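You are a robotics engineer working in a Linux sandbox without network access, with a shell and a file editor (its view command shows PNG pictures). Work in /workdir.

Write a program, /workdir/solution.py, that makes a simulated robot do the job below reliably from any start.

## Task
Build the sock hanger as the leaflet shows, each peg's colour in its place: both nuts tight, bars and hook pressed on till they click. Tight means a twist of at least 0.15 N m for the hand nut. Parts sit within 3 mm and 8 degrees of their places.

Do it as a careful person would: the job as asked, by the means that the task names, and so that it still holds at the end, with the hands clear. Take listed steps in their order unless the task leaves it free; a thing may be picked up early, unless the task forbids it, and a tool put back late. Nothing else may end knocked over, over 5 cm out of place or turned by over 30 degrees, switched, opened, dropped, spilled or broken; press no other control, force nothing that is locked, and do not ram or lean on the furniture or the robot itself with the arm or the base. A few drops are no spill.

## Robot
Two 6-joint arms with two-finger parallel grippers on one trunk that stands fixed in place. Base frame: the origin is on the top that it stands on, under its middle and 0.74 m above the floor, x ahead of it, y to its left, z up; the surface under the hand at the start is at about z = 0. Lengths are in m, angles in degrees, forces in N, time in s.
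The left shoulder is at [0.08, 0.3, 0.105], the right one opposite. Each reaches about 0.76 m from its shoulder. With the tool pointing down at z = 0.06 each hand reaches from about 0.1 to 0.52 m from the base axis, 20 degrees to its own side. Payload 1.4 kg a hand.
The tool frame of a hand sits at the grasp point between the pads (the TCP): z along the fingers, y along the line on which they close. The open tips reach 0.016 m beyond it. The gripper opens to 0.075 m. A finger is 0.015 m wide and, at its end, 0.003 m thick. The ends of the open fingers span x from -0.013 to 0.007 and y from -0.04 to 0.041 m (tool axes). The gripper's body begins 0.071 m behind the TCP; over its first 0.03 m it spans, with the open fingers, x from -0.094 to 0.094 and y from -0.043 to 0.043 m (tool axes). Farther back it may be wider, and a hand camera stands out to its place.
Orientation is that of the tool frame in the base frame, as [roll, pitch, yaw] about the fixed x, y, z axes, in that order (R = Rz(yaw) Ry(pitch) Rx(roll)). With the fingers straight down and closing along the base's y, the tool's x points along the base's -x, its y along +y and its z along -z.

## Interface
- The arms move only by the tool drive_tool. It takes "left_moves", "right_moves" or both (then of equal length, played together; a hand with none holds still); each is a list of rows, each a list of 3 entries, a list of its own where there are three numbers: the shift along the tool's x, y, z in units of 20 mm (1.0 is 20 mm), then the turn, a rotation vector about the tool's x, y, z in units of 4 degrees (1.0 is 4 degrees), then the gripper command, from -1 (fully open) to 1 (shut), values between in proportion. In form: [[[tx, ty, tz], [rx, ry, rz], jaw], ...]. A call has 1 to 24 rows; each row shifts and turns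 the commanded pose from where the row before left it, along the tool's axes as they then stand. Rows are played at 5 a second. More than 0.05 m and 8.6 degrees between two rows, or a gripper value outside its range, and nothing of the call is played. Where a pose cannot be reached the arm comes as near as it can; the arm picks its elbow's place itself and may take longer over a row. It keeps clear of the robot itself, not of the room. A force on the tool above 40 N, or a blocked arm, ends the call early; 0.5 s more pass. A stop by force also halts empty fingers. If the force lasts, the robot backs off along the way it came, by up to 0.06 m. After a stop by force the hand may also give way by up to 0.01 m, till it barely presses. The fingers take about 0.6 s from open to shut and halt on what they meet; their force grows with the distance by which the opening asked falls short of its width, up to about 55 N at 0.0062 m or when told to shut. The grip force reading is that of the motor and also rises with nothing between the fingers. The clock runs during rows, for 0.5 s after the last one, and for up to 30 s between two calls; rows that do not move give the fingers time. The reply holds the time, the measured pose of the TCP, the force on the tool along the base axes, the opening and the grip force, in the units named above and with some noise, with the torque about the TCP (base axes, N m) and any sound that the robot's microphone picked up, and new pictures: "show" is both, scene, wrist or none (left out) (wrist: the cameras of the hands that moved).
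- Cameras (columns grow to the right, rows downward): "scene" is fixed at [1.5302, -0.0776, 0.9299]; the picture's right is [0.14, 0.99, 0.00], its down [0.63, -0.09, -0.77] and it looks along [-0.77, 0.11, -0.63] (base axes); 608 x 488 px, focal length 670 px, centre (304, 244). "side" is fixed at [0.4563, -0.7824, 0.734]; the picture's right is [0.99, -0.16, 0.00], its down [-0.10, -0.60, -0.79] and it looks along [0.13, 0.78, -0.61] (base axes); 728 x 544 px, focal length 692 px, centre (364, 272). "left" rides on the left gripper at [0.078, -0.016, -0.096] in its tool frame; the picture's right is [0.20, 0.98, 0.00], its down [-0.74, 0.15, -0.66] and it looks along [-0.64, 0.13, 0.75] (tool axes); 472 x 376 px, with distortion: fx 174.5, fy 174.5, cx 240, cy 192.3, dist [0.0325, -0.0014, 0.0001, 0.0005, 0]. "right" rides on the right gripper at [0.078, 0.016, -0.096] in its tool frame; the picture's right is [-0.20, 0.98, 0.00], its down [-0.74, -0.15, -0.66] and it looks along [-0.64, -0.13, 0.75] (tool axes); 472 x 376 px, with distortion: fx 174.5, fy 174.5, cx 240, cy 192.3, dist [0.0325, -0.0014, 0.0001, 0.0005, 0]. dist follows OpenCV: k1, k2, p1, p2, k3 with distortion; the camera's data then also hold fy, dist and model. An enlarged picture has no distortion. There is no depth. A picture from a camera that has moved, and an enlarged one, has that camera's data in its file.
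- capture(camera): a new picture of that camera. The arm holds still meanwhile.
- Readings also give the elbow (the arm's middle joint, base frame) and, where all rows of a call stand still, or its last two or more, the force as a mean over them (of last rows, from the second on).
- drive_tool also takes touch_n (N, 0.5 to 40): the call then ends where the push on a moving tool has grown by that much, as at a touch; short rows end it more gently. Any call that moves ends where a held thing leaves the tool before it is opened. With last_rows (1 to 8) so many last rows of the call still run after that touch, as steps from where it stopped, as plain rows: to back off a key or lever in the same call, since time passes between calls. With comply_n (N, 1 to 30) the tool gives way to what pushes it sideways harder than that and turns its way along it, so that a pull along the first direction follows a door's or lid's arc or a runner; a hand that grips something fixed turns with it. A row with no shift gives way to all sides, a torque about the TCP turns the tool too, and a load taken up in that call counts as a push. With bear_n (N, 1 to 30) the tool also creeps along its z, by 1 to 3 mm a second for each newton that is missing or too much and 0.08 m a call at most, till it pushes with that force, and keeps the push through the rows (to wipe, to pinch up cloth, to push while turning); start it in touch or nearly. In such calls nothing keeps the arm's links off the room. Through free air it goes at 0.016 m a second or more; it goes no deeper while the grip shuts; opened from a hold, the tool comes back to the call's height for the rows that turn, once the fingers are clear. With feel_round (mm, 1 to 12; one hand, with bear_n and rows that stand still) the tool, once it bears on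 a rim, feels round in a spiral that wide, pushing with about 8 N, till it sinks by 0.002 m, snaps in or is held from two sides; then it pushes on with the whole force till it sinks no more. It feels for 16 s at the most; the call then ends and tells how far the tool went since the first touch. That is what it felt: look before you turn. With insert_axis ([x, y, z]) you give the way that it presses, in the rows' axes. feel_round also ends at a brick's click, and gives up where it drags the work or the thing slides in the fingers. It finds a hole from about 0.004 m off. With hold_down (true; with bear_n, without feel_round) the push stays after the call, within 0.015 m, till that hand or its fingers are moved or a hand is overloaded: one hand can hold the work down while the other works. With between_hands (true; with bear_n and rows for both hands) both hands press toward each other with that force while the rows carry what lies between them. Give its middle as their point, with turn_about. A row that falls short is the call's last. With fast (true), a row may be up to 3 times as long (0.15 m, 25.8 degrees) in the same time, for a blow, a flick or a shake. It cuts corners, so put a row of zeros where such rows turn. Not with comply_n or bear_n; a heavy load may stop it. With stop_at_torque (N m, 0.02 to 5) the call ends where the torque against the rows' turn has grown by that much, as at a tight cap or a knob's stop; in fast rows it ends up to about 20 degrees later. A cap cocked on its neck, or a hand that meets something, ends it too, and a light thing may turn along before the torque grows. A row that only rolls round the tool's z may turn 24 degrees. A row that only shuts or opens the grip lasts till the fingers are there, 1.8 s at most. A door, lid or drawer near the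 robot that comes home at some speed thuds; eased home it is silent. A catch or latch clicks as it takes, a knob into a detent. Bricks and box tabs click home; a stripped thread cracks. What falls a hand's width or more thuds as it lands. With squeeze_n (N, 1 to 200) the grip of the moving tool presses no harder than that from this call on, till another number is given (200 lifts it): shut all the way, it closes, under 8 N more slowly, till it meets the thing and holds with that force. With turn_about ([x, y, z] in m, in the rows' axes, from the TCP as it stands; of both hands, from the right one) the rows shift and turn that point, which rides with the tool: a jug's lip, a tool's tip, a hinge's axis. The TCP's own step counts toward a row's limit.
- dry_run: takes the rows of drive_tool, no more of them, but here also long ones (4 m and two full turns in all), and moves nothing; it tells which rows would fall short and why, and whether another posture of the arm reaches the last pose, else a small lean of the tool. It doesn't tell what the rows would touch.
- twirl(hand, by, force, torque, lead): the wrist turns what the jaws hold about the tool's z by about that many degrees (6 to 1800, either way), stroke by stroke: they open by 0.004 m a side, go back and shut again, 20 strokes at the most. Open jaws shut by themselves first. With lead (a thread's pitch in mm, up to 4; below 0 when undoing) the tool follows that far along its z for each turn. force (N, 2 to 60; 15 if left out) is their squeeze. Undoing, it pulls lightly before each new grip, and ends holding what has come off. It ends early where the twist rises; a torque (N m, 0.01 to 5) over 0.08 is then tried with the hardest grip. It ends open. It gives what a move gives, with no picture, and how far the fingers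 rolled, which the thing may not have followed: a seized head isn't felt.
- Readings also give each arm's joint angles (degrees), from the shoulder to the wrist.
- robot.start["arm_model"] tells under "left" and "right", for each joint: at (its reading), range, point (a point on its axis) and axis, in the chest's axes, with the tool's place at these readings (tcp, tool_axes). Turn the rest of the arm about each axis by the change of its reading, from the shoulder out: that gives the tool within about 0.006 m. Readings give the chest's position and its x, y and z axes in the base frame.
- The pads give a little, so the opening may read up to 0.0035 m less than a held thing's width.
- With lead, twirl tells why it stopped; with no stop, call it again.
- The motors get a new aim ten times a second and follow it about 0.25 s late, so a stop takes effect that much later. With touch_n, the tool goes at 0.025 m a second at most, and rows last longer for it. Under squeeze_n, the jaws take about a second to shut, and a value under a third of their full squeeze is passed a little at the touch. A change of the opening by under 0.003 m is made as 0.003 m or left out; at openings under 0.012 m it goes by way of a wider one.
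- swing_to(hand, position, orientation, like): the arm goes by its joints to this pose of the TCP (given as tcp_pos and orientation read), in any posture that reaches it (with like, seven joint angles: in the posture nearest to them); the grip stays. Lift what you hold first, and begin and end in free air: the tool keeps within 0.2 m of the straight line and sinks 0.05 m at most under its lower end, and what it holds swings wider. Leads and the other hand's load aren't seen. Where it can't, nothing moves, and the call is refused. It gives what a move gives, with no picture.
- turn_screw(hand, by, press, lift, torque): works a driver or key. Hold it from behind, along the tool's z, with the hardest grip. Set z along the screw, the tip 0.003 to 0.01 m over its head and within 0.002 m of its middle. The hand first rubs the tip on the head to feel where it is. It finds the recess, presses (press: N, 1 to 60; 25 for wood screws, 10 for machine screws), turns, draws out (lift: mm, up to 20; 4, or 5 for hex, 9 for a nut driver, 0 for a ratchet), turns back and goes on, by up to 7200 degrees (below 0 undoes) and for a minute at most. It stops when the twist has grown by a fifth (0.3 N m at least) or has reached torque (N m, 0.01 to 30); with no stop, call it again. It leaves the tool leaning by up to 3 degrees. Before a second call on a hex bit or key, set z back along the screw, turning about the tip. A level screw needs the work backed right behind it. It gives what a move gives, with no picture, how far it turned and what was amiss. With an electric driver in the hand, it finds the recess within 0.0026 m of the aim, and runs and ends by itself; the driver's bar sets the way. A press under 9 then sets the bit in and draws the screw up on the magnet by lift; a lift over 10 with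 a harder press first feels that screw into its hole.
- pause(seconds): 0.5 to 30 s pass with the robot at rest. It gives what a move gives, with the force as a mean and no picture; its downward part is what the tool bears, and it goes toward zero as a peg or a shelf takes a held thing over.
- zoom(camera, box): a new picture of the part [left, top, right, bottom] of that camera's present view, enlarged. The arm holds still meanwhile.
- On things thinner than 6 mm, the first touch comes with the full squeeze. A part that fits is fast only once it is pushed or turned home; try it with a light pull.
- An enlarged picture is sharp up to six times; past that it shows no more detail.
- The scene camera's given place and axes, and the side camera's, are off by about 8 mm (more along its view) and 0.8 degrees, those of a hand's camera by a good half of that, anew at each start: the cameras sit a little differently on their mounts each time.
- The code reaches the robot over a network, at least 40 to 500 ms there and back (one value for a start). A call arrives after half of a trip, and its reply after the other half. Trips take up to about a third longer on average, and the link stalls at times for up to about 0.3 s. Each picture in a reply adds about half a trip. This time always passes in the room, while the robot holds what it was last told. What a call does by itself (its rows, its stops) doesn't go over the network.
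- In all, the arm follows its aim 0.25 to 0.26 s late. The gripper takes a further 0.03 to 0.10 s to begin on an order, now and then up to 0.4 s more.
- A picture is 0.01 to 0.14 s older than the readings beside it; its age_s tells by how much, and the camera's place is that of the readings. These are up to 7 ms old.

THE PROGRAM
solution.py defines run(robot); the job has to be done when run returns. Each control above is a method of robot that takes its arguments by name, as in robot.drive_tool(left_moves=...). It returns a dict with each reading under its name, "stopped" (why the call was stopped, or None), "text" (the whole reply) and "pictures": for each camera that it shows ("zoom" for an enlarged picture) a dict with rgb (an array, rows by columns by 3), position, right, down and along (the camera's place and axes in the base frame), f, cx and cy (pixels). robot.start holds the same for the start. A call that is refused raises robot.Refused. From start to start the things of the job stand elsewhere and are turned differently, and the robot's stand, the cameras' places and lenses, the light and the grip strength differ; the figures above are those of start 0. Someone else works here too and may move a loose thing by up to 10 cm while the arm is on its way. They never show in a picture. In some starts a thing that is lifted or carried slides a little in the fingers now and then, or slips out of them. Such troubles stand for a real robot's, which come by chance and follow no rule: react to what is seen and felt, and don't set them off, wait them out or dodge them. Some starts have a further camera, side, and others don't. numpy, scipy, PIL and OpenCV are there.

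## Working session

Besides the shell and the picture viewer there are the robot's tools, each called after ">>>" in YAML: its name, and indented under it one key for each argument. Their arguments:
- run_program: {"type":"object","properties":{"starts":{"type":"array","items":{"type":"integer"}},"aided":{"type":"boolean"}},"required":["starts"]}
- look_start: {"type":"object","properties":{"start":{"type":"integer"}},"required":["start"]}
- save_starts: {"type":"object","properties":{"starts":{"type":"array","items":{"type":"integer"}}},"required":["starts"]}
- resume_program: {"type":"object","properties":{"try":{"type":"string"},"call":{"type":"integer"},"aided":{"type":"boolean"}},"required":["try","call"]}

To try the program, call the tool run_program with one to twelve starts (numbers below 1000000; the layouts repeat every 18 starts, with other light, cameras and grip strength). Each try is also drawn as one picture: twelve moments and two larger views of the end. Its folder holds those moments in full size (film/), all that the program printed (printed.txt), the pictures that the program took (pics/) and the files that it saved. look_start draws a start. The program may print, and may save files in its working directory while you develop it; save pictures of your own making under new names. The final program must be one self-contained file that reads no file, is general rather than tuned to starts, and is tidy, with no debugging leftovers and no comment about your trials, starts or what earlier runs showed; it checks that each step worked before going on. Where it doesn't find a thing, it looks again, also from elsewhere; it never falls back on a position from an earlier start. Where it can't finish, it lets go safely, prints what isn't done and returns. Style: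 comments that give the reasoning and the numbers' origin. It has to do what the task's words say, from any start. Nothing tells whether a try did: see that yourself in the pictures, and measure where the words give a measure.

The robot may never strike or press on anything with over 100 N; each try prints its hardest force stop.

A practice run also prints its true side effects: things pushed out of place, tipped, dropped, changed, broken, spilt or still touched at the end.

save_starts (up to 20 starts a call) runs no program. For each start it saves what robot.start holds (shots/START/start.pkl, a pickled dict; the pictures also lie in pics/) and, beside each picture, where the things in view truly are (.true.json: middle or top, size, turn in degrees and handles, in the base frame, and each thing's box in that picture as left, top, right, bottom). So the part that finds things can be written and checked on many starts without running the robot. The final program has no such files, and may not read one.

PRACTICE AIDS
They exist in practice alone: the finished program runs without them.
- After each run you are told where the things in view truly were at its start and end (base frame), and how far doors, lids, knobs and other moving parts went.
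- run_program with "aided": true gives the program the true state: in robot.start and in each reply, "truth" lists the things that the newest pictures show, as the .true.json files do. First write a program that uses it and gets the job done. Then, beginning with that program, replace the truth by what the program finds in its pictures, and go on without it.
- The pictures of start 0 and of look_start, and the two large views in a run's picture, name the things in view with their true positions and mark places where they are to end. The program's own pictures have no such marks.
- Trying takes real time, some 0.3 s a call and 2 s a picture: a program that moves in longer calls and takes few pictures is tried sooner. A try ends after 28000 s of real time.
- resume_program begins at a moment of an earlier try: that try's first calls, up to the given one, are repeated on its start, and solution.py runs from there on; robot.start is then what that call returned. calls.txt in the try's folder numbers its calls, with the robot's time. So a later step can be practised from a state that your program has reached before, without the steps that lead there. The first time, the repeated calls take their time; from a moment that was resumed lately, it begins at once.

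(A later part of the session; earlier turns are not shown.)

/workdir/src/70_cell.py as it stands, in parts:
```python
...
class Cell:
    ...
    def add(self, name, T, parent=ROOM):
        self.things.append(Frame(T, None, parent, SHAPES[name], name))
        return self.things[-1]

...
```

```bash
cd /workdir && sed -n 1,140p src/75_finding.py; grep -n "def " src/75_finding.py
```

```text
# ---------------------------------------------------------------- finding things

def paint_distance(features, paint):
    """How unlike a paint each colour is, in standard deviations. Shade and sheen change the
    brightness and the saturation much, but the hue hardly at all."""
    nominal = PAINT_FEATURES[paint]
    vivid = np.linalg.norm(nominal[..., 1:], axis=-1)
    hue, off = unit(nominal[..., 1:]), features - nominal * (1, 0.8, 0.8)
    along = np.sum(off[..., 1:] * hue, -1)
    across = np.linalg.norm(off[..., 1:] - along[..., None] * hue, axis=-1)
    return np.sqrt((off[..., 0] / (0.11 + 0.28 * vivid)) ** 2 + (along / (0.05 + 0.18 * vivid)) ** 2 + (across / 0.05) ** 2)


class Clues:
    """A view at a third of its size, beside what the known things would look like in it."""

    def __init__(self, view, known=()):
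        self.view, self.features = view, view.features(1.0)[1::3, 1::3]
        grid = np.stack(np.meshgrid(*(np.arange(1, size, 3) for size in view.size)), -1)
        self.rays = view.rays(grid.reshape(-1, 2))
        self.depth, self.paint = np.full(grid.shape[:2], np.inf), np.full(grid.shape[:2], -1)
        self.explain(list(known) + view.shades)
        mat = self.paint == PAINTS.index('mat')
        if mat.mean() > 0.02:  # the mat is a neutral grey, so it shows the camera's colour cast
            cast = np.median(self.features[mat] - PAINT_FEATURES[self.paint[mat]], 0)
            self.features = self.features - cast * np.float32([0, 1, 1])

    def explain(self, bodies):
        depth, paint = (hit.reshape(self.depth.shape) for hit in first_hits(bodies, self.view.eye.world()[:3, 3], self.rays))
        self.paint, self.depth = np.where(depth < self.depth, paint, self.paint), np.minimum(depth, self.depth)

    def seek(self, paint):
        """Rates each pixel, from -1 to 1, for showing this paint rather than what is known to be there."""
        paint = PAINTS.index(paint)
        known = np.where(self.paint < 0, 2.5, np.minimum(paint_distance(self.features, self.paint), 3))
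        for ground in ('mat', 'table'):  # these shine, so they are compared with themselves, as a whole and nearby
            mask = self.paint == PAINTS.index(ground)
            if mask.any():
                blur = self.view.f / 3 * 0.02 / np.median(self.depth[mask])
                near = cv2.GaussianBlur(np.dstack([self.features, mask]) * mask[..., None], (0, 0), blur)[mask]
                usual = np.array(np.broadcast_arrays(np.median(self.features[mask], 0), near[:, :3] / near[:, 3:]))
                known[mask] = np.minimum(np.linalg.norm(self.features[mask] - usual, axis=2).min(0) / 0.07, 3)
        self.rating = np.clip(np.maximum(known, 1.2) - np.maximum(paint_distance(self.features, paint), 1.2), -0.4, 1)
        alike = cv2.dilate((self.paint == paint).astype(np.uint8), np.ones((3, 3))) > 0
        self.rating[alike] = np.minimum(self.rating[alike], 0)
        wide = cv2.GaussianBlur(self.rating, (0, 0), self.view.f / 3 * 0.025 / np.median(self.depth[self.paint >= 0]))
        self.rating -= np.clip(2 * wide - 0.3, 0, np.maximum(self.rating, 0))  # no part is as big as a table or an arm
        # Seen at a glance of under 20 degrees, the mat glares and things show only their shaded sides.
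        self.rating *= np.clip(-5 * self.rays[:, 2] - 1.3, 0.1, 1).reshape(self.rating.shape).astype(np.float32)

    def rate(self, points):
        """The rating at each point, or 0 where it can't be seen."""
        local = apply(inv(self.view.eye.world()), points).astype(np.float32)
        at = np.floor((self.view.centre + 0.5 + self.view.f * local[..., :2] / np.maximum(local[..., 2:], 0.01)) / 3).astype(int)
        inside = np.all((at >= 0) & (at < self.rating.shape[::-1]), -1)
        column, row = np.moveaxis(at * inside[..., None], -1, 0)
        return self.rating[row, column] * (inside & (np.linalg.norm(local, axis=-1) < self.depth[row, column] + 4 * MM))


def merits(clues, Ts, points, weights=1.0):
    """How well the views agree with a thing's points, for each of a batch of its poses."""
    out = []
    for batch in np.array_split(Ts, len(Ts) // 4000 + 1):
        placed = points @ batch[:, :3, :3].transpose(0, 2, 1) + batch[:, None, :3, 3]
        out.append(sum(clue.rate(placed) for clue in clues))
    return np.mean(np.concatenate(out) * weights, 1)


def likeness(clues, Ts, name):
    """The merits of poses of a part. Its lit side tells most: in the shade, grey is as dark as the mat."""
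    points, normals = CORES[name]
    lit = np.clip(Ts[:, 2, :3] @ normals.T + 0.25, 0, 1)
    return merits(clues, Ts, points, lit / lit.mean(1, keepdims=True))


def apart(places, merit, distance, most):
    """Indices of the best places, no two of them close together."""
    picks, left = [], np.argsort(-merit)
    while len(left) and len(picks) < most:
        picks.append(left[0])
        left = left[np.linalg.norm(places[left] - places[left[0]], axis=1) > distance]
    return picks


def core_points(shape, count=120):
    """Points just under the surface of a shape, and the way out from each."""
    points = np.random.default_rng(0).uniform(shape.low, shape.high, (40000, 3))
    points = points[np.abs(shape.gap(points) + 1.2 * MM) < 0.7 * MM][:count]
    return points, unit(shape.gap(points[:, None] + 2.5 * MM * np.eye(3)) - shape.gap(points[:, None] - 2.5 * MM * np.eye(3)))


def patch(x, y, counts):
    """Points (m) of a grid over a level oblong (mm), and points 15 mm outside its rim."""
    xs, ys = (np.linspace(low + 15, high - 15, count) for (low, high), count in zip((x, y), counts))
    inside = [(a, b, 0) for a in xs for b in ys]
    outside = [(a, b, 0) for a in xs for b in (y[0] - 15, y[1] + 15)] + [(a, b, 0) for a in (x[0] - 15, x[1] + 15) for b in ys]
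    return np.array(inside + outside) * MM, np.r_[np.ones(len(inside)), -np.ones(len(outside))]


def bar_marks():
    """Patches on each long face of a bar, at the hub and at the eyes: the face's normal, nine points of the
    patch and then six on the shank beside it, and whether the patch is a hole."""
    for normal, y in itertools.product(turns(1, np.arange(4) * 90 * DEG)[:, :, 2], (-BAR_EYE, 0, BAR_EYE)):
        flank, across = abs(normal[0]) > 0.5, np.cross(normal, (0, 1, 0))
        depth, shank = ((9.85 if y else 8.5), 6.45) if flank else (BEAM / 2, BEAM / 2)
        rows = [(depth, y + k * (4 if y else 2)) for k in (-1, 0, 1)]
        rows += [(shank, 0.72 * y + k * (3 if y else 16)) for k in (-1, 1)]
        points = [out * normal + (0, along, BEAM / 2) + k * across for out, along in rows for k in (-2, 0, 2)]
        yield normal, np.array(points) * MM, not flank and (y != 0 or normal[2] < 0)


BAR_MARKS = list(bar_marks())
PAGE = LEAFLET_BOARD @ pose(rot_z(math.pi) @ rot_x(90 * DEG))  # x to the reader's right, y up the page
SEATS = {'spine': [shift(z=SPINE_TOP * MM)],
         **dict.fromkeys(COLOURS, [shift(x * MM, k * RACK_PITCH * MM, RACK_TOP * MM) for x in RACK_ROWS for k in range(-2, 3)])}
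# The leaflet's list of parts, with the plainest to see first.
KIT_LIST = ['spine'] + 4 * ['blue'] + 4 * ['yellow'] + 2 * ['red'] + 4 * ['bar'] + 2 * ['nut'] + ['hook', 'post']
RESTS = np.array([np.eye(3), rot_x(math.pi), rot_x(90 * DEG), rot_x(-90 * DEG), rot_y(90 * DEG), rot_y(-90 * DEG)])
NUT_RESTS = np.r_[RESTS[:2], turns(2, np.arange(0, 360, 30) * DEG) @ RESTS[2]]
NUT_HEAD = shift(z=14.5 * MM)  # its middle
CELL = 3 * MM  # the grid over the tray and the table round it, on which loose parts are sought
CELLS = np.stack(np.meshgrid(np.arange(-0.5, 0.47, CELL), np.arange(-0.36, 0.19, CELL), [0.0], indexing='ij'), -1)[:, :, 0]
ON_MAT = np.all(np.abs(CELLS[..., :2]) < (0.37, 0.128), -1)
MAT_MIDST = (0.365, 0.122)  # half its size, less some 5 mm
UNKNOWN_SHAPE = Shape([box(about(0, 740), about(0, 255), (0, SPINE_TOP + STUD_HEIGHT), 'clear', lines='none')])
# The table's back corners are hardly in view and hold other things, such as a 9 cm tub. The arms keep above them.
CORNERS_SHAPE = Shape([box(x, (-700, -335), (0, 100), 'clear', lines='none') for x in ((-800, -470), (170, 600))])
# Postures with the hand off the tray and over the bare table, against which the black fingers show well.
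ASIDE = {'left': [np.array([swing, -20, 95, 72, 0, 0]) * DEG for swing in (60, 40)],
         'right': [np.array([-40, -25, 75, pitch, yaw, 0]) * DEG for pitch, yaw in ((76, 0), (60, -15), (60, 15))]}
ACROSS = np.array([-8, -25, 70, 76, 32, 100]) * DEG  # the left hand then overlooks the space between the arms, from 0.4 m up
CORES = {name: core_points(SHAPES[name]) for name in KIT_LIST}
# The eyes (mm, on the spine) of the outer bars, the inner bars and the spine: the order of the leaflet's steps.
EYES = [[(x, BAR_EYE), (x, -BAR_EYE), (-x, BAR_EYE), (-x, -BAR_EYE)] for x in TENONS[::-1]] + [[(SPINE_EYE, 0), (-SPINE_EYE, 0)]]
PLAN_MIDDLE, PLAN_SCALE = np.array([100.8, 44.6]), 0.364  # the leaflet's view from above, measured on its page (mm)
PART_PAINTS = {'spine': 'white', 'bar': 'teal', 'nut': 'orange', 'post': 'grey', 'hook': 'white', **{c: c for c in COLOURS}}


5:def paint_distance(features, paint):
19:    def __init__(self, view, known=()):
30:    def explain(self, bodies):
34:    def seek(self, paint):
53:    def rate(self, points):
62:def merits(clues, Ts, points, weights=1.0):
71:def likeness(clues, Ts, name):
78:def apart(places, merit, distance, most):
87:def core_points(shape, count=120):
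94:def patch(x, y, counts):
102:def bar_marks():
141:def spine_doubt(part=None):
149:    def named(self, name, parent):
154:    def sight(self, camera, part):
160:    def look(self, arm, region, free=(), witness=None, cameras=1, pressed=False, attempts=4):
169:    def lookout(self, arm, point, earlier=()):
191:    def standing_places(self, clues, face, size, counts, most):
207:    def find_tray(self, camera):
221:    def find_leaflet(self, cameras, least, guesses=()):
240:    def look_across(self):
247:    def pin_to_robot(self):
264:    def read_colours(self, camera):
279:    def relief(self):
287:    def guesses(self, name, clues, area, rests):
292:        def dropped(Ts, layer):
298:        def drawn(seed, count):
323:    def proof(self, part, clues):
328:    def likeliest(self, name, clues, near=np.zeros(3), reach=math.inf, enough=0.85, seats=(), fallen=True):
357:    def hole_merit(self, bar, view):
371:    def tell_roll(self, bar, views):
382:    def head_merit(self, nut, view):
390:    def tell_stance(self, nut, views):
401:    def locate(self, name, clues, least, **limits):
411:    def keepsake(self, view):
417:    def fixed_clues(self, regions, free=()):
426:    def hand_clues(self, arms, point, size, earlier=()):
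442:    def place_cameras(self):
453:    def stand_aside(self, arm):
461:    def survey(self):
496:    def seek(self, part, seats):
519:    def strays(self, things, region):
530:    def refind(self, part, seats):
```

```bash
cd /workdir && sed -n '386,390p;410,426p' runs/060_start22/trace.txt | cut -c1-200; sed -n 141,168p src/75_finding.py; grep -h -i "heard" runs/06*/trace.txt | sed 's/^\[[^]]*\]//' | sed 's/[0-9.]\+/N/g' | sort | uniq -c | sort -rn | head
```

```text
[253 379s]   push right 21 [ -0.56  -1.19 -17.11] [ 1.27 -0.88 -0.07] [ 2.5  0.9 19.7] [-0.43  7.14  6.14 13.24  3.35  0.18]
[254 381s]   push right 22 [ -0.88  -0.94 -18.04] [-1.49  1.69  0.18] [-5.6 -0.7 21.4] [-0.4   9.26  5.25 13.17  4.26  0.05]
[255 382s] EXTRA {'heard': 'snap'}
[255 382s]   push right 23 [ -1.71  -1.28 -17.75] [-0.94 -1.11  0.29] [ 2.  -0.1 21.5] [ 0.4   7.62  6.98 13.49  5.09 -0.39]
[256 383s]   push right 15 [ -0.15  -1.3  -16.11] [-0.71 -0.07  0.05] [-7.3 -0.8 15.8] [-0.35  6.29  4.43  7.83  2.32  0.32]
[276 404s]   push left 28 [ -6.52  -2.68 -25.01] [-2.44  0.74  0.21] [ 1.9 -0.5 24.3] [0.24 6.25 4.97 2.25 6.37 0.19]
[277 405s] EXTRA {'heard': 'snap'}
[277 405s]   push left 29 [ -6.84  -2.66 -29.31] [-0.49  2.49  0.45] [ 0.  4. 27.] [-0.88  7.86  4.38  2.25  6.32 -0.66]
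[278 406s]   push left 21 [ -2.54  -1.66 -11.09] [0.15 0.1  0.4 ] [-2.1 -0.3 20.3] [0.55 5.53 3.64 0.8  5.46 1.07]
[279 407s]   push left 13 [-1.8  -1.52 -8.4 ] [-0.12  0.33  0.42] [-5.2  2.7 12.2] [0.43 4.7  2.4  0.43 3.16 0.93]
[280 408s]   push left 5 [-0.3  -1.3  -5.96] [-0.08 -0.19  0.44] [ 0.  -1.2  9.3] [ 0.41  2.63  1.46 -0.28  0.97  1.05]
[281 409s]   push left 4 [-0.26 -1.2  -5.12] [-0.11 -0.07  0.46] [-0.7  0.   5. ] [0.4  2.18 0.17 0.59 0.68 1.04]
[282 410s]   push right 1.5 [-0.57 -0.96 -2.19] [-0.08 -0.1   0.11] [-9.2 -1.7 -0.6] [ 0.22  1.65 -0.54  1.28 -0.17  0.54]
[283 411s]   push left 1.5 [-0.04 -0.54 -3.81] [-0.1  -0.07  0.32] [-3.6  1.6  0.5] [ 0.32  1.45 -0.65  0.79 -0.01  0.77]
[284 412s]   push right 0 [-0.55 -0.62 -1.32] [-0.26  0.05  0.14] [-2.6  0.  -0.1] [-0.    0.66 -0.66  0.14 -0.43  0.55]
[285 413s]   push left 0 [ 0.17 -0.3  -2.17] [-0.23  0.37  0.25] [-1.   0.8  0.2] [ 0.26  0.45 -0.35  0.21 -0.53  0.65]
[292 420s] fit 276 0.93/793 tray:1.3,0.2(0.96/392) cpu0.5
[292 420s] tray [ 0.75 -1.06 -0.    0.    0.   -0.23]
[295 423s] fit 277 0.94/905 right:0.6,0.2 cam:0.9,0.0 bar:0.3,0.5(0.85/237) spine:0.4,0.2(0.98/231) cpu0.4
[295 423s] bar [ 0.31  0.04  0.07 -0.27 -0.42  0.08] spine [ 0.17 -0.    0.18  0.3   0.05 -0.07]
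[297 423s] fit 278 0.89/1588 left:1.7,0.3 cam:2.4,0.0 bar:0.9,0.9(0.81/256) spine:0.1,0.5(0.98/217) cpu0.7
[297 423s] bar [ 0.27  0.7   0.45 -0.4  -0.62  0.44] spine [ 0.22 -0.02  0.11  0.65 -0.12  0.19]
def spine_doubt(part=None):
    """The spine has little play in its cradle, but the weight of one peg rolls it by up to 6 degrees."""
    if part is not None and part.name in COLOURS:
        return spread((0.5, 0.7, 0.7), (2.5, 0.15, 0.1))
    return spread((0.5, 0.3, 0.4), (0.4, 0.15, 0.1))


class Finder(Cell):
    def named(self, name, parent):
        return [thing for thing in self.things if thing.name == name and thing.parent is parent]

    # --- looking

    def sight(self, camera, part):
        """How many points of a part's outline a fixed camera would show, enlarged."""
        width, height = 6 * camera.size
        picture = {'rgb': np.broadcast_to(0, (height, width, 3)), 'f': 6 * camera.f, 'cx': width / 2, 'cy': height / 2}
        return Outline(View(picture, camera.frame), part, self.scene(), 6).plain.sum()

    def look(self, arm, region, free=(), witness=None, cameras=1, pressed=False, attempts=4):
        """Fits the hand and the free things to its camera's view of a region, and to the views of
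        the fixed cameras that show most of the `witness`: the one lacks depth, the others detail."""
        fixed = [] if witness is None else sorted(self.fixed, key=lambda camera: -self.sight(camera, witness))[:cameras]
        steady = [] if pressed else self.kit()
        bodies = [thing for thing in self.things if thing in steady or set(thing.chain()) & set(free)]
        shots = [(camera, np.r_[region, apply(witness.world(), witness.shape.corners)]) for camera in fixed]
        return self.fit([(arm.camera, region)] + shots, list(free), bodies, attempts)

    109  EXTRA {'heard': 'snap'}
```

```bash
cd /workdir && cat > dev/flush.py <<'EOF'
"""Heights of bars and hooks in the check after they were left (loose) and after a press with a click."""
import glob,re,sys,numpy as np
rows=[]
for f in sorted(glob.glob('/workdir/runs/0[3-9]*/trace.txt')):
    run=f.split('/')[-2]; team=[]; snapped=set(); pend=False; state=None
    for line in open(f):
        m=re.match(r'\[(\d+) \d+s\] *(.*)',line)
        if not m: continue
        call,t=int(m[1]),m[2]
        if t.startswith('press '):
            if state!='press': team=[]; snapped=set()
            team.append(t.split()[1]); state='press'
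        elif "'snap'" in t and t.startswith('EXTRA'): pend=True
        elif t.startswith('push '):
            state='push'
            if pend: snapped.add(t.split()[1]); pend=False
        elif t.startswith('down') : state='down'
        elif re.match(r'(bar|hook) \[',t) and 'spine' in t:
            v=[float(x) for x in re.findall(r'-?\d+\.?\d*(?:e-?\d+)?',t.split('[')[1].split(']')[0])]
            name=t.split()[0]
            if state=='down': rows.append((run,call,name,'loose','',*v)); state=None
            elif state=='push' and team:
                side=team.pop(0); rows.append((run,call,name,'fast' if side in snapped else 'nosnap',side,*v))
        elif t.startswith('TROUBLE'): state=None
import pickle; pickle.dump(rows,open('/tmp/flush.pkl','wb'))
for name in ('bar','hook'):
  for kind in ('loose','fast','nosnap'):
    for side in ('','left','right'):
        z=np.array([r[7] for r in rows if r[2]==name and r[3]==kind and r[4]==side and r[0]>=sys.argv[1]])
        if len(z): print(name,kind,side,len(z),np.percentile(z,[0,1,5,25,50,75,95,99,100]).round(2))
for r in rows:
    if r[0]>=sys.argv[1] and r[3]=='fast' and r[7]>0.6: print(r)
EOF
python3 dev/flush.py 040
```

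```text
bar loose  442 [-14.33  -0.14   0.73   1.03   1.15   1.29   1.5    1.75   2.5 ]
bar fast left 83 [-2.05 -1.69 -1.3  -0.1   0.15  0.44  0.92  1.33  1.44]
bar fast right 248 [-1.54 -1.07 -0.58 -0.26 -0.1   0.04  0.3   0.55  0.7 ]
bar nosnap left 4 [-0.13 -0.12 -0.1  -0.    0.06  0.08  0.1   0.11  0.11]
bar nosnap right 4 [-0.26 -0.26 -0.25 -0.22 -0.18 -0.14 -0.1  -0.09 -0.09]
hook loose  75 [0.   0.18 0.66 0.98 1.19 1.48 2.05 2.43 2.5 ]
hook fast left 73 [-1.05 -0.91 -0.59 -0.07  0.18  0.3   0.71  0.94  0.96]
('041_start16', 260, 'bar', 'fast', 'left', -1.83, -0.58, 1.31, 1.96, 4.58, 0.53)
('041_start4', 292, 'bar', 'fast', 'right', -0.75, -0.01, 0.7, 0.3, 2.15, 1.37)
('044_start14', 1004, 'hook', 'fast', 'left', 0.27, -0.04, 0.96, -0.64, 0.2, 0.2)
('044_start5', 226, 'bar', 'fast', 'left', 0.84, 0.28, 0.63, -1.8, 0.47, -0.23)
('045_start11', 302, 'bar', 'fast', 'left', 0.88, 0.83, 0.97, -1.09, 1.26, -0.12)
('045_start12', 1058, 'hook', 'fast', 'left', 0.52, 0.07, 0.65, -0.31, 0.42, -0.18)
('045_start16', 322, 'bar', 'fast', 'right', -0.18, 0.57, 0.67, 1.35, 0.11, -0.4)
('045_start16', 1065, 'hook', 'fast', 'left', -0.55, 0.44, 0.86, -1.04, -0.02, -1.71)
('046_start23', 247, 'bar', 'fast', 'left', 0.49, 0.58, 0.76, -0.69, 0.52, -0.37)
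('049_start500', 275, 'bar', 'fast', 'left', -0.42, -0.84, 0.93, 1.2, -1.06, -0.57)
('049_start500', 1048, 'hook', 'fast', 'left', 0.33, 0.52, 0.93, -1.48, 0.52, -2.54)
('049_start617', 1056, 'hook', 'fast', 'left', 0.14, 0.06, 0.67, -1.6, 0.48, -1.78)
('054_start42', 249, 'bar', 'fast', 'left', 0.79, 0.67, 0.62, -0.88, -1.1, 0.08)
('054_start48', 241, 'bar', 'fast', 'left', -0.05, -0.37, 0.64, 0.67, 2.55, 0.08)
('060_start15', 1122, 'hook', 'fast', 'left', 0.53, 0.24, 0.78, -0.51, 0.57, -0.24)
('060_start16', 257, 'bar', 'fast', 'left', -0.38, -0.94, 0.79, 0.97, 2.84, 0.02)
('061_start123', 334, 'bar', 'fast', 'left', -0.41, -0.54, 1.05, 0.38, -0.35, 0.32)
('061_start127', 317, 'bar', 'fast', 'left', 0.21, 1.13, 1.44, -1.8, 1.7, -0.16)
('061_start130', 261, 'bar', 'fast', 'left', 0.53, 0.44, 0.73, -0.36, -2.55, 0.09)
```

```bash
cd /workdir; cat dev/barz.py
```

```text
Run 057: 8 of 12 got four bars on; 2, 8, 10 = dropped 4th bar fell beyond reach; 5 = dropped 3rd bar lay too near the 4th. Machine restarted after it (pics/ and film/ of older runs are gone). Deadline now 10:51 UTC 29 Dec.
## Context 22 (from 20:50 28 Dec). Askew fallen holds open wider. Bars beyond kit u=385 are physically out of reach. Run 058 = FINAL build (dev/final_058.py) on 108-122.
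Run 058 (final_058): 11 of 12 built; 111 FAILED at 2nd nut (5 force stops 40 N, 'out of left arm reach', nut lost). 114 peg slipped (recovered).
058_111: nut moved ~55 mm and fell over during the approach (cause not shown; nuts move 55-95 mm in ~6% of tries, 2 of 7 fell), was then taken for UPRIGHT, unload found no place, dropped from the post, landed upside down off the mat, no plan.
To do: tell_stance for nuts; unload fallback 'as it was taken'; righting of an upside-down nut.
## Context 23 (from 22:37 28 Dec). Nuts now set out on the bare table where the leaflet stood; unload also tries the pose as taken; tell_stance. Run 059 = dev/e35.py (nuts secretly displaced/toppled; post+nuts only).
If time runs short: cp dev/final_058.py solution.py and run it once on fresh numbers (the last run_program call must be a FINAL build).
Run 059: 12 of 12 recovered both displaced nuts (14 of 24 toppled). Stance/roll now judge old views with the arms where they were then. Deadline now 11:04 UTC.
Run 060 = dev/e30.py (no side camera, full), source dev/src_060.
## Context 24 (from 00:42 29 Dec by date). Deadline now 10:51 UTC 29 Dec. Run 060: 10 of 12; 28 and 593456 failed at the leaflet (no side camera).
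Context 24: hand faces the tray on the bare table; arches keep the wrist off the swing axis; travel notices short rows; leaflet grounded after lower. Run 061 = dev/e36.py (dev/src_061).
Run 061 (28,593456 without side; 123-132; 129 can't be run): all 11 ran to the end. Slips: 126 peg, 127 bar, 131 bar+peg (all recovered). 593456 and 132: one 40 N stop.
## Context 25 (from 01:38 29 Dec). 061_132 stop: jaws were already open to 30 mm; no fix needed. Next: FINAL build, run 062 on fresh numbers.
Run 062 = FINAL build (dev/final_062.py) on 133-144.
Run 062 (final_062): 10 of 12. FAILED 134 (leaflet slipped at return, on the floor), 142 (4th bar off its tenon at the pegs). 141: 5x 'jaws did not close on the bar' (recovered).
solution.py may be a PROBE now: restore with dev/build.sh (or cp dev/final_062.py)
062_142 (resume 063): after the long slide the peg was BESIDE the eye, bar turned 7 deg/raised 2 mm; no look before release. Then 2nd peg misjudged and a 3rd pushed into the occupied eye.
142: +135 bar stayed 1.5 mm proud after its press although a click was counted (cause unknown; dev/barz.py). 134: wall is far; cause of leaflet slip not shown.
"""Heights of the bars on the spine, from fixed-camera zooms of a final-build try: barz.py run n n n"""
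import sys,glob,os,json
import numpy as np
from PIL import Image
exec(open('/workdir/dev/final_062.py').read())
np.set_printoptions(precision=1,suppress=True,linewidth=200)
KIT=pose(rot_z(-45*DEG),(0.5135,-0.0075,0))
def pics(run):
    d='/workdir/runs/'+run
    z=[int(c[0]) for c in (l.split() for l in open(d+'/calls.txt')) if c[3]=='zoom']
    fs=sorted(glob.glob(d+'/pics/*_zoom.png'),key=lambda f:int(os.path.basename(f).split('_')[0]))
    return dict(zip(z,fs[len(fs)-len(z):]))
def pic(f):
    p=json.load(open(f[:-4]+'.json')); p['rgb']=np.array(Image.open(f).convert('RGB')); return p
if __name__=='__main__':
    pf=pics(sys.argv[1])
    for n in map(int,sys.argv[2:]):
        p=pic(pf[n])
        cam=Frame(camera_pose(p),spread((8,8,14),0.8))
        tray=Frame(KIT.copy(),None,ROOM,SHAPES['tray'],'tray')
        spine=Frame(shift(z=.088),spread((.5,.5,.5),(1.5,.2,.2)),tray,SHAPES['spine'],'spine')
        bars=[Frame(shift(x*MM,0,0.001),spread((.2,.2,2.5),(2,1,1.5)),spine,SHAPES['bar'],'bar') for x in (-135,-80,80,135)]
        sc=[tray,spine]+bars
        v=View(p,cam)
        Fit([v],sc,sc,[cam]).solve(8)
        cam.cov=spread((2,2,4),0.2)
        fit=Fit([v],sc,sc,[cam,spine]+bars).solve(3)
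        print(n,round(fit.support()[0],2),'roll %.1f'%(rot_log(spine.T[:3,:3])[0]/DEG),[ (round(b.T[0,3]*1e3), round(b.T[2,3]*1e3,1), (rot_log(b.T[:3,:3])/DEG).round(1).tolist(), fit.support(b)[1]) for b in bars[2:]])
```

```bash
cd /workdir && sed -n 150,345p src/30_vision.py
```

```text
    def gradient(self):
        """The change of the offsets as the points move along the base axes."""
        eye = self.view.eye.world()
        cam = apply(inv(eye) @ self.body.world(), self.local)
        rate = np.c_[self.normal, -np.sum(self.normal * cam[:, :2], 1) / cam[:, 2]] * self.view.f / cam[:, 2:]
        return rate @ eye[:3, :3].T

    def jacobian(self, free):
        points, rate = apply(self.body.world(), self.local), self.gradient()
        out = np.zeros((len(points), 6 * len(free)))
        for i, frame in enumerate(free):
            sign = (frame in self.body.chain()) - (frame in self.view.eye.chain())
            if sign:
                T = frame.world()
                out[:, 6 * i:6 * i + 6] = sign * np.c_[rate @ T[:3, :3], np.cross(points - T[:3, 3], rate) @ T[:3, :3]]
        return out

    def profile(self, steps, pitch, blur):
        """How much the picture looks like each point's edge, at `steps` places to either side."""
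        along = np.arange(-steps - 1, steps + 2) * pitch
        total = 0
        for aside in (-1.5, 0.0, 1.5):
            at = (self.start + aside * pitch * self.normal[:, ::-1] * (1, -1))[:, None] + along[:, None] * self.normal[:, None]
            total = total + cv2.remap(self.view.features(blur), at.astype(np.float32), None, cv2.INTER_LINEAR,
                                      borderMode=cv2.BORDER_REPLICATE)
        slope = (total[:, 2:] - total[:, :-2]) * (blur + 0.7) / (6 * pitch)
        size = np.linalg.norm(slope, axis=2)
        agree = np.einsum('nsk,nk->ns', slope, self.step)
        known = self.step.any(1)[:, None]
        return np.where(known, np.clip(agree, 0, None) * 0.6 + 0.4 * size * (agree > 0), 0.6 * size)


def edge_score(strength):
    return strength / (strength + 0.04)  # a slope of 0.04 is a faint edge, some four times the grain


def edge_peaks(strength, pitch, most=4):
    """Places (pixels) and strengths of the best few edges in each profile."""
    mid, before, after = strength[:, 1:-1], strength[:, :-2], strength[:, 2:]
    peak = np.where((mid > before) & (mid >= after) & (mid > 0.012), mid, 0)
    best = np.argsort(-peak, 1)[:, :most]
    mid, before, after, peak = (np.take_along_axis(v, best, 1) for v in (mid, before, after, peak))
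    fine = 0.5 * (before - after) / np.minimum(before - 2 * mid + after, -1e-9)
    return (best + 1 - strength.shape[1] // 2 + np.clip(fine, -0.5, 0.5)) * pitch, peak


class Fit:
    """Moves the free frames, within their uncertainty, till the bodies' edges lie on edges
    in the views. `scene` is all that can hide them or lie behind them."""

    NOISE = 1.2  # pixels; more than an edge's scatter, since neighbouring points err alike

    def __init__(self, views, bodies, scene, free, random=None):
        self.views, self.bodies, self.scene, self.free = views, bodies, scene, free
        self.priors = [frame.T.copy() for frame in free]
        self.prior_cov = np.zeros((6 * len(free),) * 2)
        for i, frame in enumerate(free):
            self.prior_cov[6 * i:6 * i + 6, 6 * i:6 * i + 6] = frame.cov
        self.prior_info = np.linalg.inv(self.prior_cov)
        self.cov, self.outlines, self.matched = self.prior_cov, [], {}
        self.random = random or np.random.default_rng(0)

    def draw(self, spacing):
        """Lays out the outlines, with their points so many pixels apart. Returns whether any is in view."""
        drawn = []
        for view in self.views:
            scene = [body for body in self.scene + view.shades if view.shows(body)]
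            drawn += [Outline(view, body, scene, spacing) for body in self.bodies if body in scene]
        self.outlines = [o for o in drawn if len(o.local)]
        return bool(self.outlines)

    def strayed(self):
        return np.concatenate([pose_step(prior, frame.T) for prior, frame in zip(self.priors, self.free)])

    def move(self, step):
        for i, frame in enumerate(self.free):
            frame.T = step_pose(frame.T, step[6 * i:6 * i + 6])

    def jacobian(self):
        return np.concatenate([o.jacobian(self.free) for o in self.outlines])

    def search(self, scale):
        """Tries many poses at random and closes in on the best; this gets past wrong edges
        that would trap the refinement. Returns how widely it looked (pixels)."""
        if not self.draw(9):
            return 0.0
        J, cov = self.jacobian(), self.prior_cov * scale ** 2
        width = float(np.clip(3 * np.percentile(np.sqrt(np.sum(J @ cov * J, 1)), 80), 4, 90))
        pitch = max(1.0, width / 24)
        steps = int(width / pitch) + 2
        strength = np.concatenate([o.profile(steps, pitch, round(max(1.0, 0.7 * pitch), 1)) for o in self.outlines])
        some = self.random.permutation(len(J))[:500]
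        J, score = (J[some] / pitch).astype(np.float32), edge_score(strength[some]).astype(np.float32)
        score -= score.mean(1, keepdims=True)
        score[:, [0, -1]] = 0
        mean, strayed, rows = np.zeros(len(cov)), self.strayed(), np.arange(len(J)) * score.shape[1]
        for soften in (3.0, 2.2, 1.6, 1.2, 0.9, 0.6, 0.4):
            soft = cv2.GaussianBlur(score, (2 * int(3 * soften) + 3, 1), soften).ravel()
            trials = mean + self.random.standard_normal((1200, len(cov))) @ np.linalg.cholesky(cov).T
            at = np.clip(trials.astype(np.float32) @ J.T + steps + 0.5, 0, 2 * steps).astype(np.int32)
            far = np.sum((trials + strayed) @ self.prior_info * (trials + strayed), 1)
            best = trials[np.argsort(0.1 * far - soft[at + rows].sum(1))[:40]]
            mean, cov = best[:15].mean(0), 1.2 * np.cov(best.T) + 0.08 * cov
        self.move(mean)
        return width

    def refine(self, widths):
        """Least squares on the nearest likely edges, with an ever narrower idea of near."""
        self.matched = {}
        if not self.draw(6):
            return
        steps = int(2.5 * widths[0]) + 2
        place, strength = edge_peaks(np.concatenate([o.profile(steps, 1.0, 0.9) for o in self.outlines]), 1.0)
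        merit = edge_score(strength) * np.sqrt(strength / np.maximum(strength[:, :1], 1e-9))
        rows = np.arange(len(place))
        for width in widths:
            J = self.jacobian()
            miss = place - np.concatenate([o.offsets() for o in self.outlines])[:, None]
            likely = merit * np.exp(-0.5 * (miss / width) ** 2)
            pick = likely.argmax(1)
            miss, weight = miss[rows, pick], likely[rows, pick] / self.NOISE ** 2
            self.cov = np.linalg.inv(J.T * weight @ J + self.prior_info)
            self.move(self.cov @ (J.T @ (weight * miss) - self.prior_info @ self.strayed()))
        found = np.split((np.abs(miss) < 1.5) & (strength[rows, pick] > 0.02),
                         np.cumsum([len(o.local) for o in self.outlines])[:-1])
        self.matched = {(o.view, o.body): hit[o.plain] for o, hit in zip(self.outlines, found)}

    def polish(self):
        self.refine((4, 3, 2.5, 2))
        self.refine((2, 1.5, 1.2, 1, 1))

    def solve(self, tries=1):
        """Further tries start from poses drawn at random, and the one that finds most edges counts."""
        results = []
        for attempt in range(tries):
            if attempt:
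                self.undo()
                self.move(np.linalg.cholesky(self.prior_cov) @ self.random.standard_normal(len(self.prior_cov)))
            scale = 1.0
            while self.search(scale) > 14 and scale > 0.05:
                scale *= 0.35
            self.polish()
            results.append((self.rating(), [frame.T for frame in self.free], self.cov, self.matched))
        _, Ts, self.cov, self.matched = best_of(results)
        self.put(Ts)
        return self

    def insist(self, body, covs):
        """A load may show so few edges in the first view that a wrong pose, farther along another view's line of
        sight, rates as well as the right one. So it is fitted with each of these uncertainties, and each time
        sought anew in the first view alone, within what the others allow. Returns the best of these fits."""
        view, results = self.views[0], []
        for body.cov in covs:
            self.undo()
            fit = Fit(self.views, self.bodies, self.scene, self.free, self.random).solve()
            alone = Fit([view], [body], self.scene, self.free, self.random)
            others = [o.jacobian(self.free) for o in fit.outlines if (o.view, o.body) != (view, body)]
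            alone.prior_info = fit.prior_info + 0.1 * sum(J.T @ J for J in others)
            alone.prior_cov = np.linalg.inv(alone.prior_info)
            alone.solve(3)
            fit.polish()
            results.append((0.5 * alone.rating() + fit.support(body)[0] + fit.rating(), fit, [frame.T for frame in self.free]))
        _, fit, Ts = best_of(results)
        self.put(Ts)
        return fit

    def support(self, body=None, view=None):
        """Which share of the expected outline was found, and how many points that is of."""
        hits = [hit for (v, b), hit in self.matched.items() if body in (None, b) and view in (None, v)]
        hits = np.concatenate(hits) if hits else np.zeros(0)
        return (float(hits.mean()) if len(hits) else 0.0), len(hits)

    def rating(self):
        """The support, less for few points, which can match by chance."""
        support, count = self.support()
        return support * count / (count + 15)

    def shows(self, body=None, least=0.4, view=None):
        """Whether enough of an outline was found; the fewer its points, the less they tell against it."""
        support, count = self.support(body, view)
        return support > least - 1 / math.sqrt(count + 1)

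    def agrees(self):
        """A right fit finds 0.6 to 0.9 of the outlines in each view, and a wrong one 0.45 at most."""
        return all(self.shows(least=0.55, view=view) for view in self.views)

    def cov_of(self, frame):
        i = 6 * self.free.index(frame)
        return self.cov[i:i + 6, i:i + 6]

    def put(self, Ts):
        for frame, T in zip(self.free, Ts):
            frame.T = T.copy()

    def undo(self):
        self.put(self.priors)
```

```bash
cd /workdir && cat dev/refit.py; cat dev/build.sh; cat dev/e32.py; ls dev | tr '\n' ' '; ls runs/061_start123/pics | wc -l
```

```text
"""Rebuilds a logged fit with a held part, at its priors."""
exec(open('/workdir/dev/replay.py').read())
_R={}
def rebuild(run,k):
    if run not in _R:
        _R.clear(); r=Replay(run); _R[run]=(r,Job(Spy(r)))
    r,c=_R[run]; F=r.fits[k]; st=F['strayed'].reshape(-1,6)
    side=F['free'][0][0]; hand=Frame(F['arms'][side][1],spread(2,0.4),name=side)
    frames=[]; fi=li=pa=0; tray=spine=None
    tcp=hand.T[:3,3]
    held=min((SHAPES[b[0]].gap(apply(inv(b[1]),tcp[None]),0.1)[0],i) for i,b in enumerate(F['bodies']) if b[3] and b[0] in KIT_LIST[1:])[1]
    for i,(name,T,fitted,free) in enumerate(F['bodies']):
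        par=ROOM
        if name=='palm': sh=c.arms[pa].palm.shape; par=hand if c.arms[pa].side==side else ROOM; pa+=1
        elif name=='finger': sh=FINGER_SHAPES[(-1,1)[fi%2]]; par=hand if c.arms[fi//2].side==side else ROOM; fi+=1
        elif name=='link': sh=LINK_SHAPES[li%len(LINK_SHAPES)]; li+=1
        elif name=='foot': sh=FOOT_SHAPE
        elif name=='trunk': sh=TRUNK_SHAPE
        else:
            sh=SHAPES[name]
            par=hand if i==held else ROOM if name in('tray','leaflet') else spine if spine is not None and name!='spine' and T[2,3]>0.08 else tray
        f=Frame(inv(par.world())@T,None,par,sh,name); f.fitted,f.isfree=fitted,free; frames.append(f)
        if name=='tray': tray=f
        if name=='spine': spine=f
    views=[]; free=[hand]
    for j,(call,pic,eye) in enumerate(F['views']):
        own=np.linalg.norm(eye[:3,3]-tcp)<0.2
        e=Frame(inv(hand.T)@eye,None,hand) if own else Frame(eye,spread((0.6,0.6,2),0.04))
        views.append(View(dict(pic,rgb=rgb(r.files[call])),e))
    for name,T,sd in F['free'][1:]:
        free.append(next(f for f in [v.eye for v in views]+frames if f.name==name and np.allclose(f.world(),T,atol=1e-7)))
    for f,s in zip(free,st): f.T=f.T@inv(step_pose(np.eye(4),s))
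    part=frames[held]
    for f in free:
        if f is spine: f.cov=spine_doubt(part)
        elif f is tray: f.cov=spread((0.2,0.2,1.4),0.05)
        elif f.cov is None: f.cov=spread(0.2,(0.1,0.1,0.25))
    return views,[f for f in frames if f.fitted],frames,free,part
def in_hand(part,prior):
    """Change of the part at the TCP, in tool axes."""
    return pose_step(np.eye(4),part.T@inv(prior))*MMD
#!/bin/bash
# build.sh [experiment.py [checkpoint.pkl]]
cd /workdir
if [ -n "$1" ]; then cat src/*.py dev/hooks.py "$1" > solution.py; else cat src/*.py | grep -v '^\s*say(' > solution.py; fi
if [ -n "$2" ]; then echo "CHECKPOINT='$(base64 -w0 $2)'" >> solution.py; fi
def main(rb):
    c=Job(rb); rb.cell=c
    try: stages(c)
    except Exception:
        say(traceback.format_exc()[-500:]); checkpoint(c,'fail'); c.give_up()
run=guarded(main,1)
aims.py an17.py an5.py ba.pkl ba.py ba0.py ba2.pkl ba2.py barz.py bias.py build.sh calib.py calls.py drift.py drops.py e10.py e11.py e12.py e13.py e14.py e15.py e16.py e17.py e18.py e19.py e2.py e20.py e21.py e22.py e23.py e24.py e25.py e26.py e27.py e28.py e29.py e3.py e30.py e31.py e32.py e33.py e34.py e35.py e36.py e4.py e5.py e6.py e7.py e8.py e9.py ed.py ends.py env.py explib.py far.py far2.py feas.py final_055.py final_058.py final_062.py fing.pkl fing0.py fing1.py flip.py flush.py gapstat.py gba.py held.py hooks.py jlog.py kin0.py leaf.py leaf2.py leaf3.py leaf4.py leaf5.py leaflets.pkl lg.py lint.py mock.py model.py montage.py nutmap.py nutmc.py nutmc2.py nutmc3.py nutmc4.py off.py ov.py pecks.py pf.py pfl.py pk.sh post1.py post2.py post3.py pp.py probe.py reads.py refit.py replay.py right.py sim.py snaps.py src_038 src_039 src_041 src_042 src_043 src_044 src_045 src_046 src_049 src_054 src_055 src_056 src_057 src_058 src_059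 src_060 src_061 src_062 st111.pkl st111.py st111b.py st111c.py st111d.py strokes.py sv.py t1.py t10.py t11.py t12.py t2.py t3.py t4.py t5.py t6.py t7.py t8.py t9.py tight.py tr.sh tri.py tv.sh xlib.py zm.py 760
```

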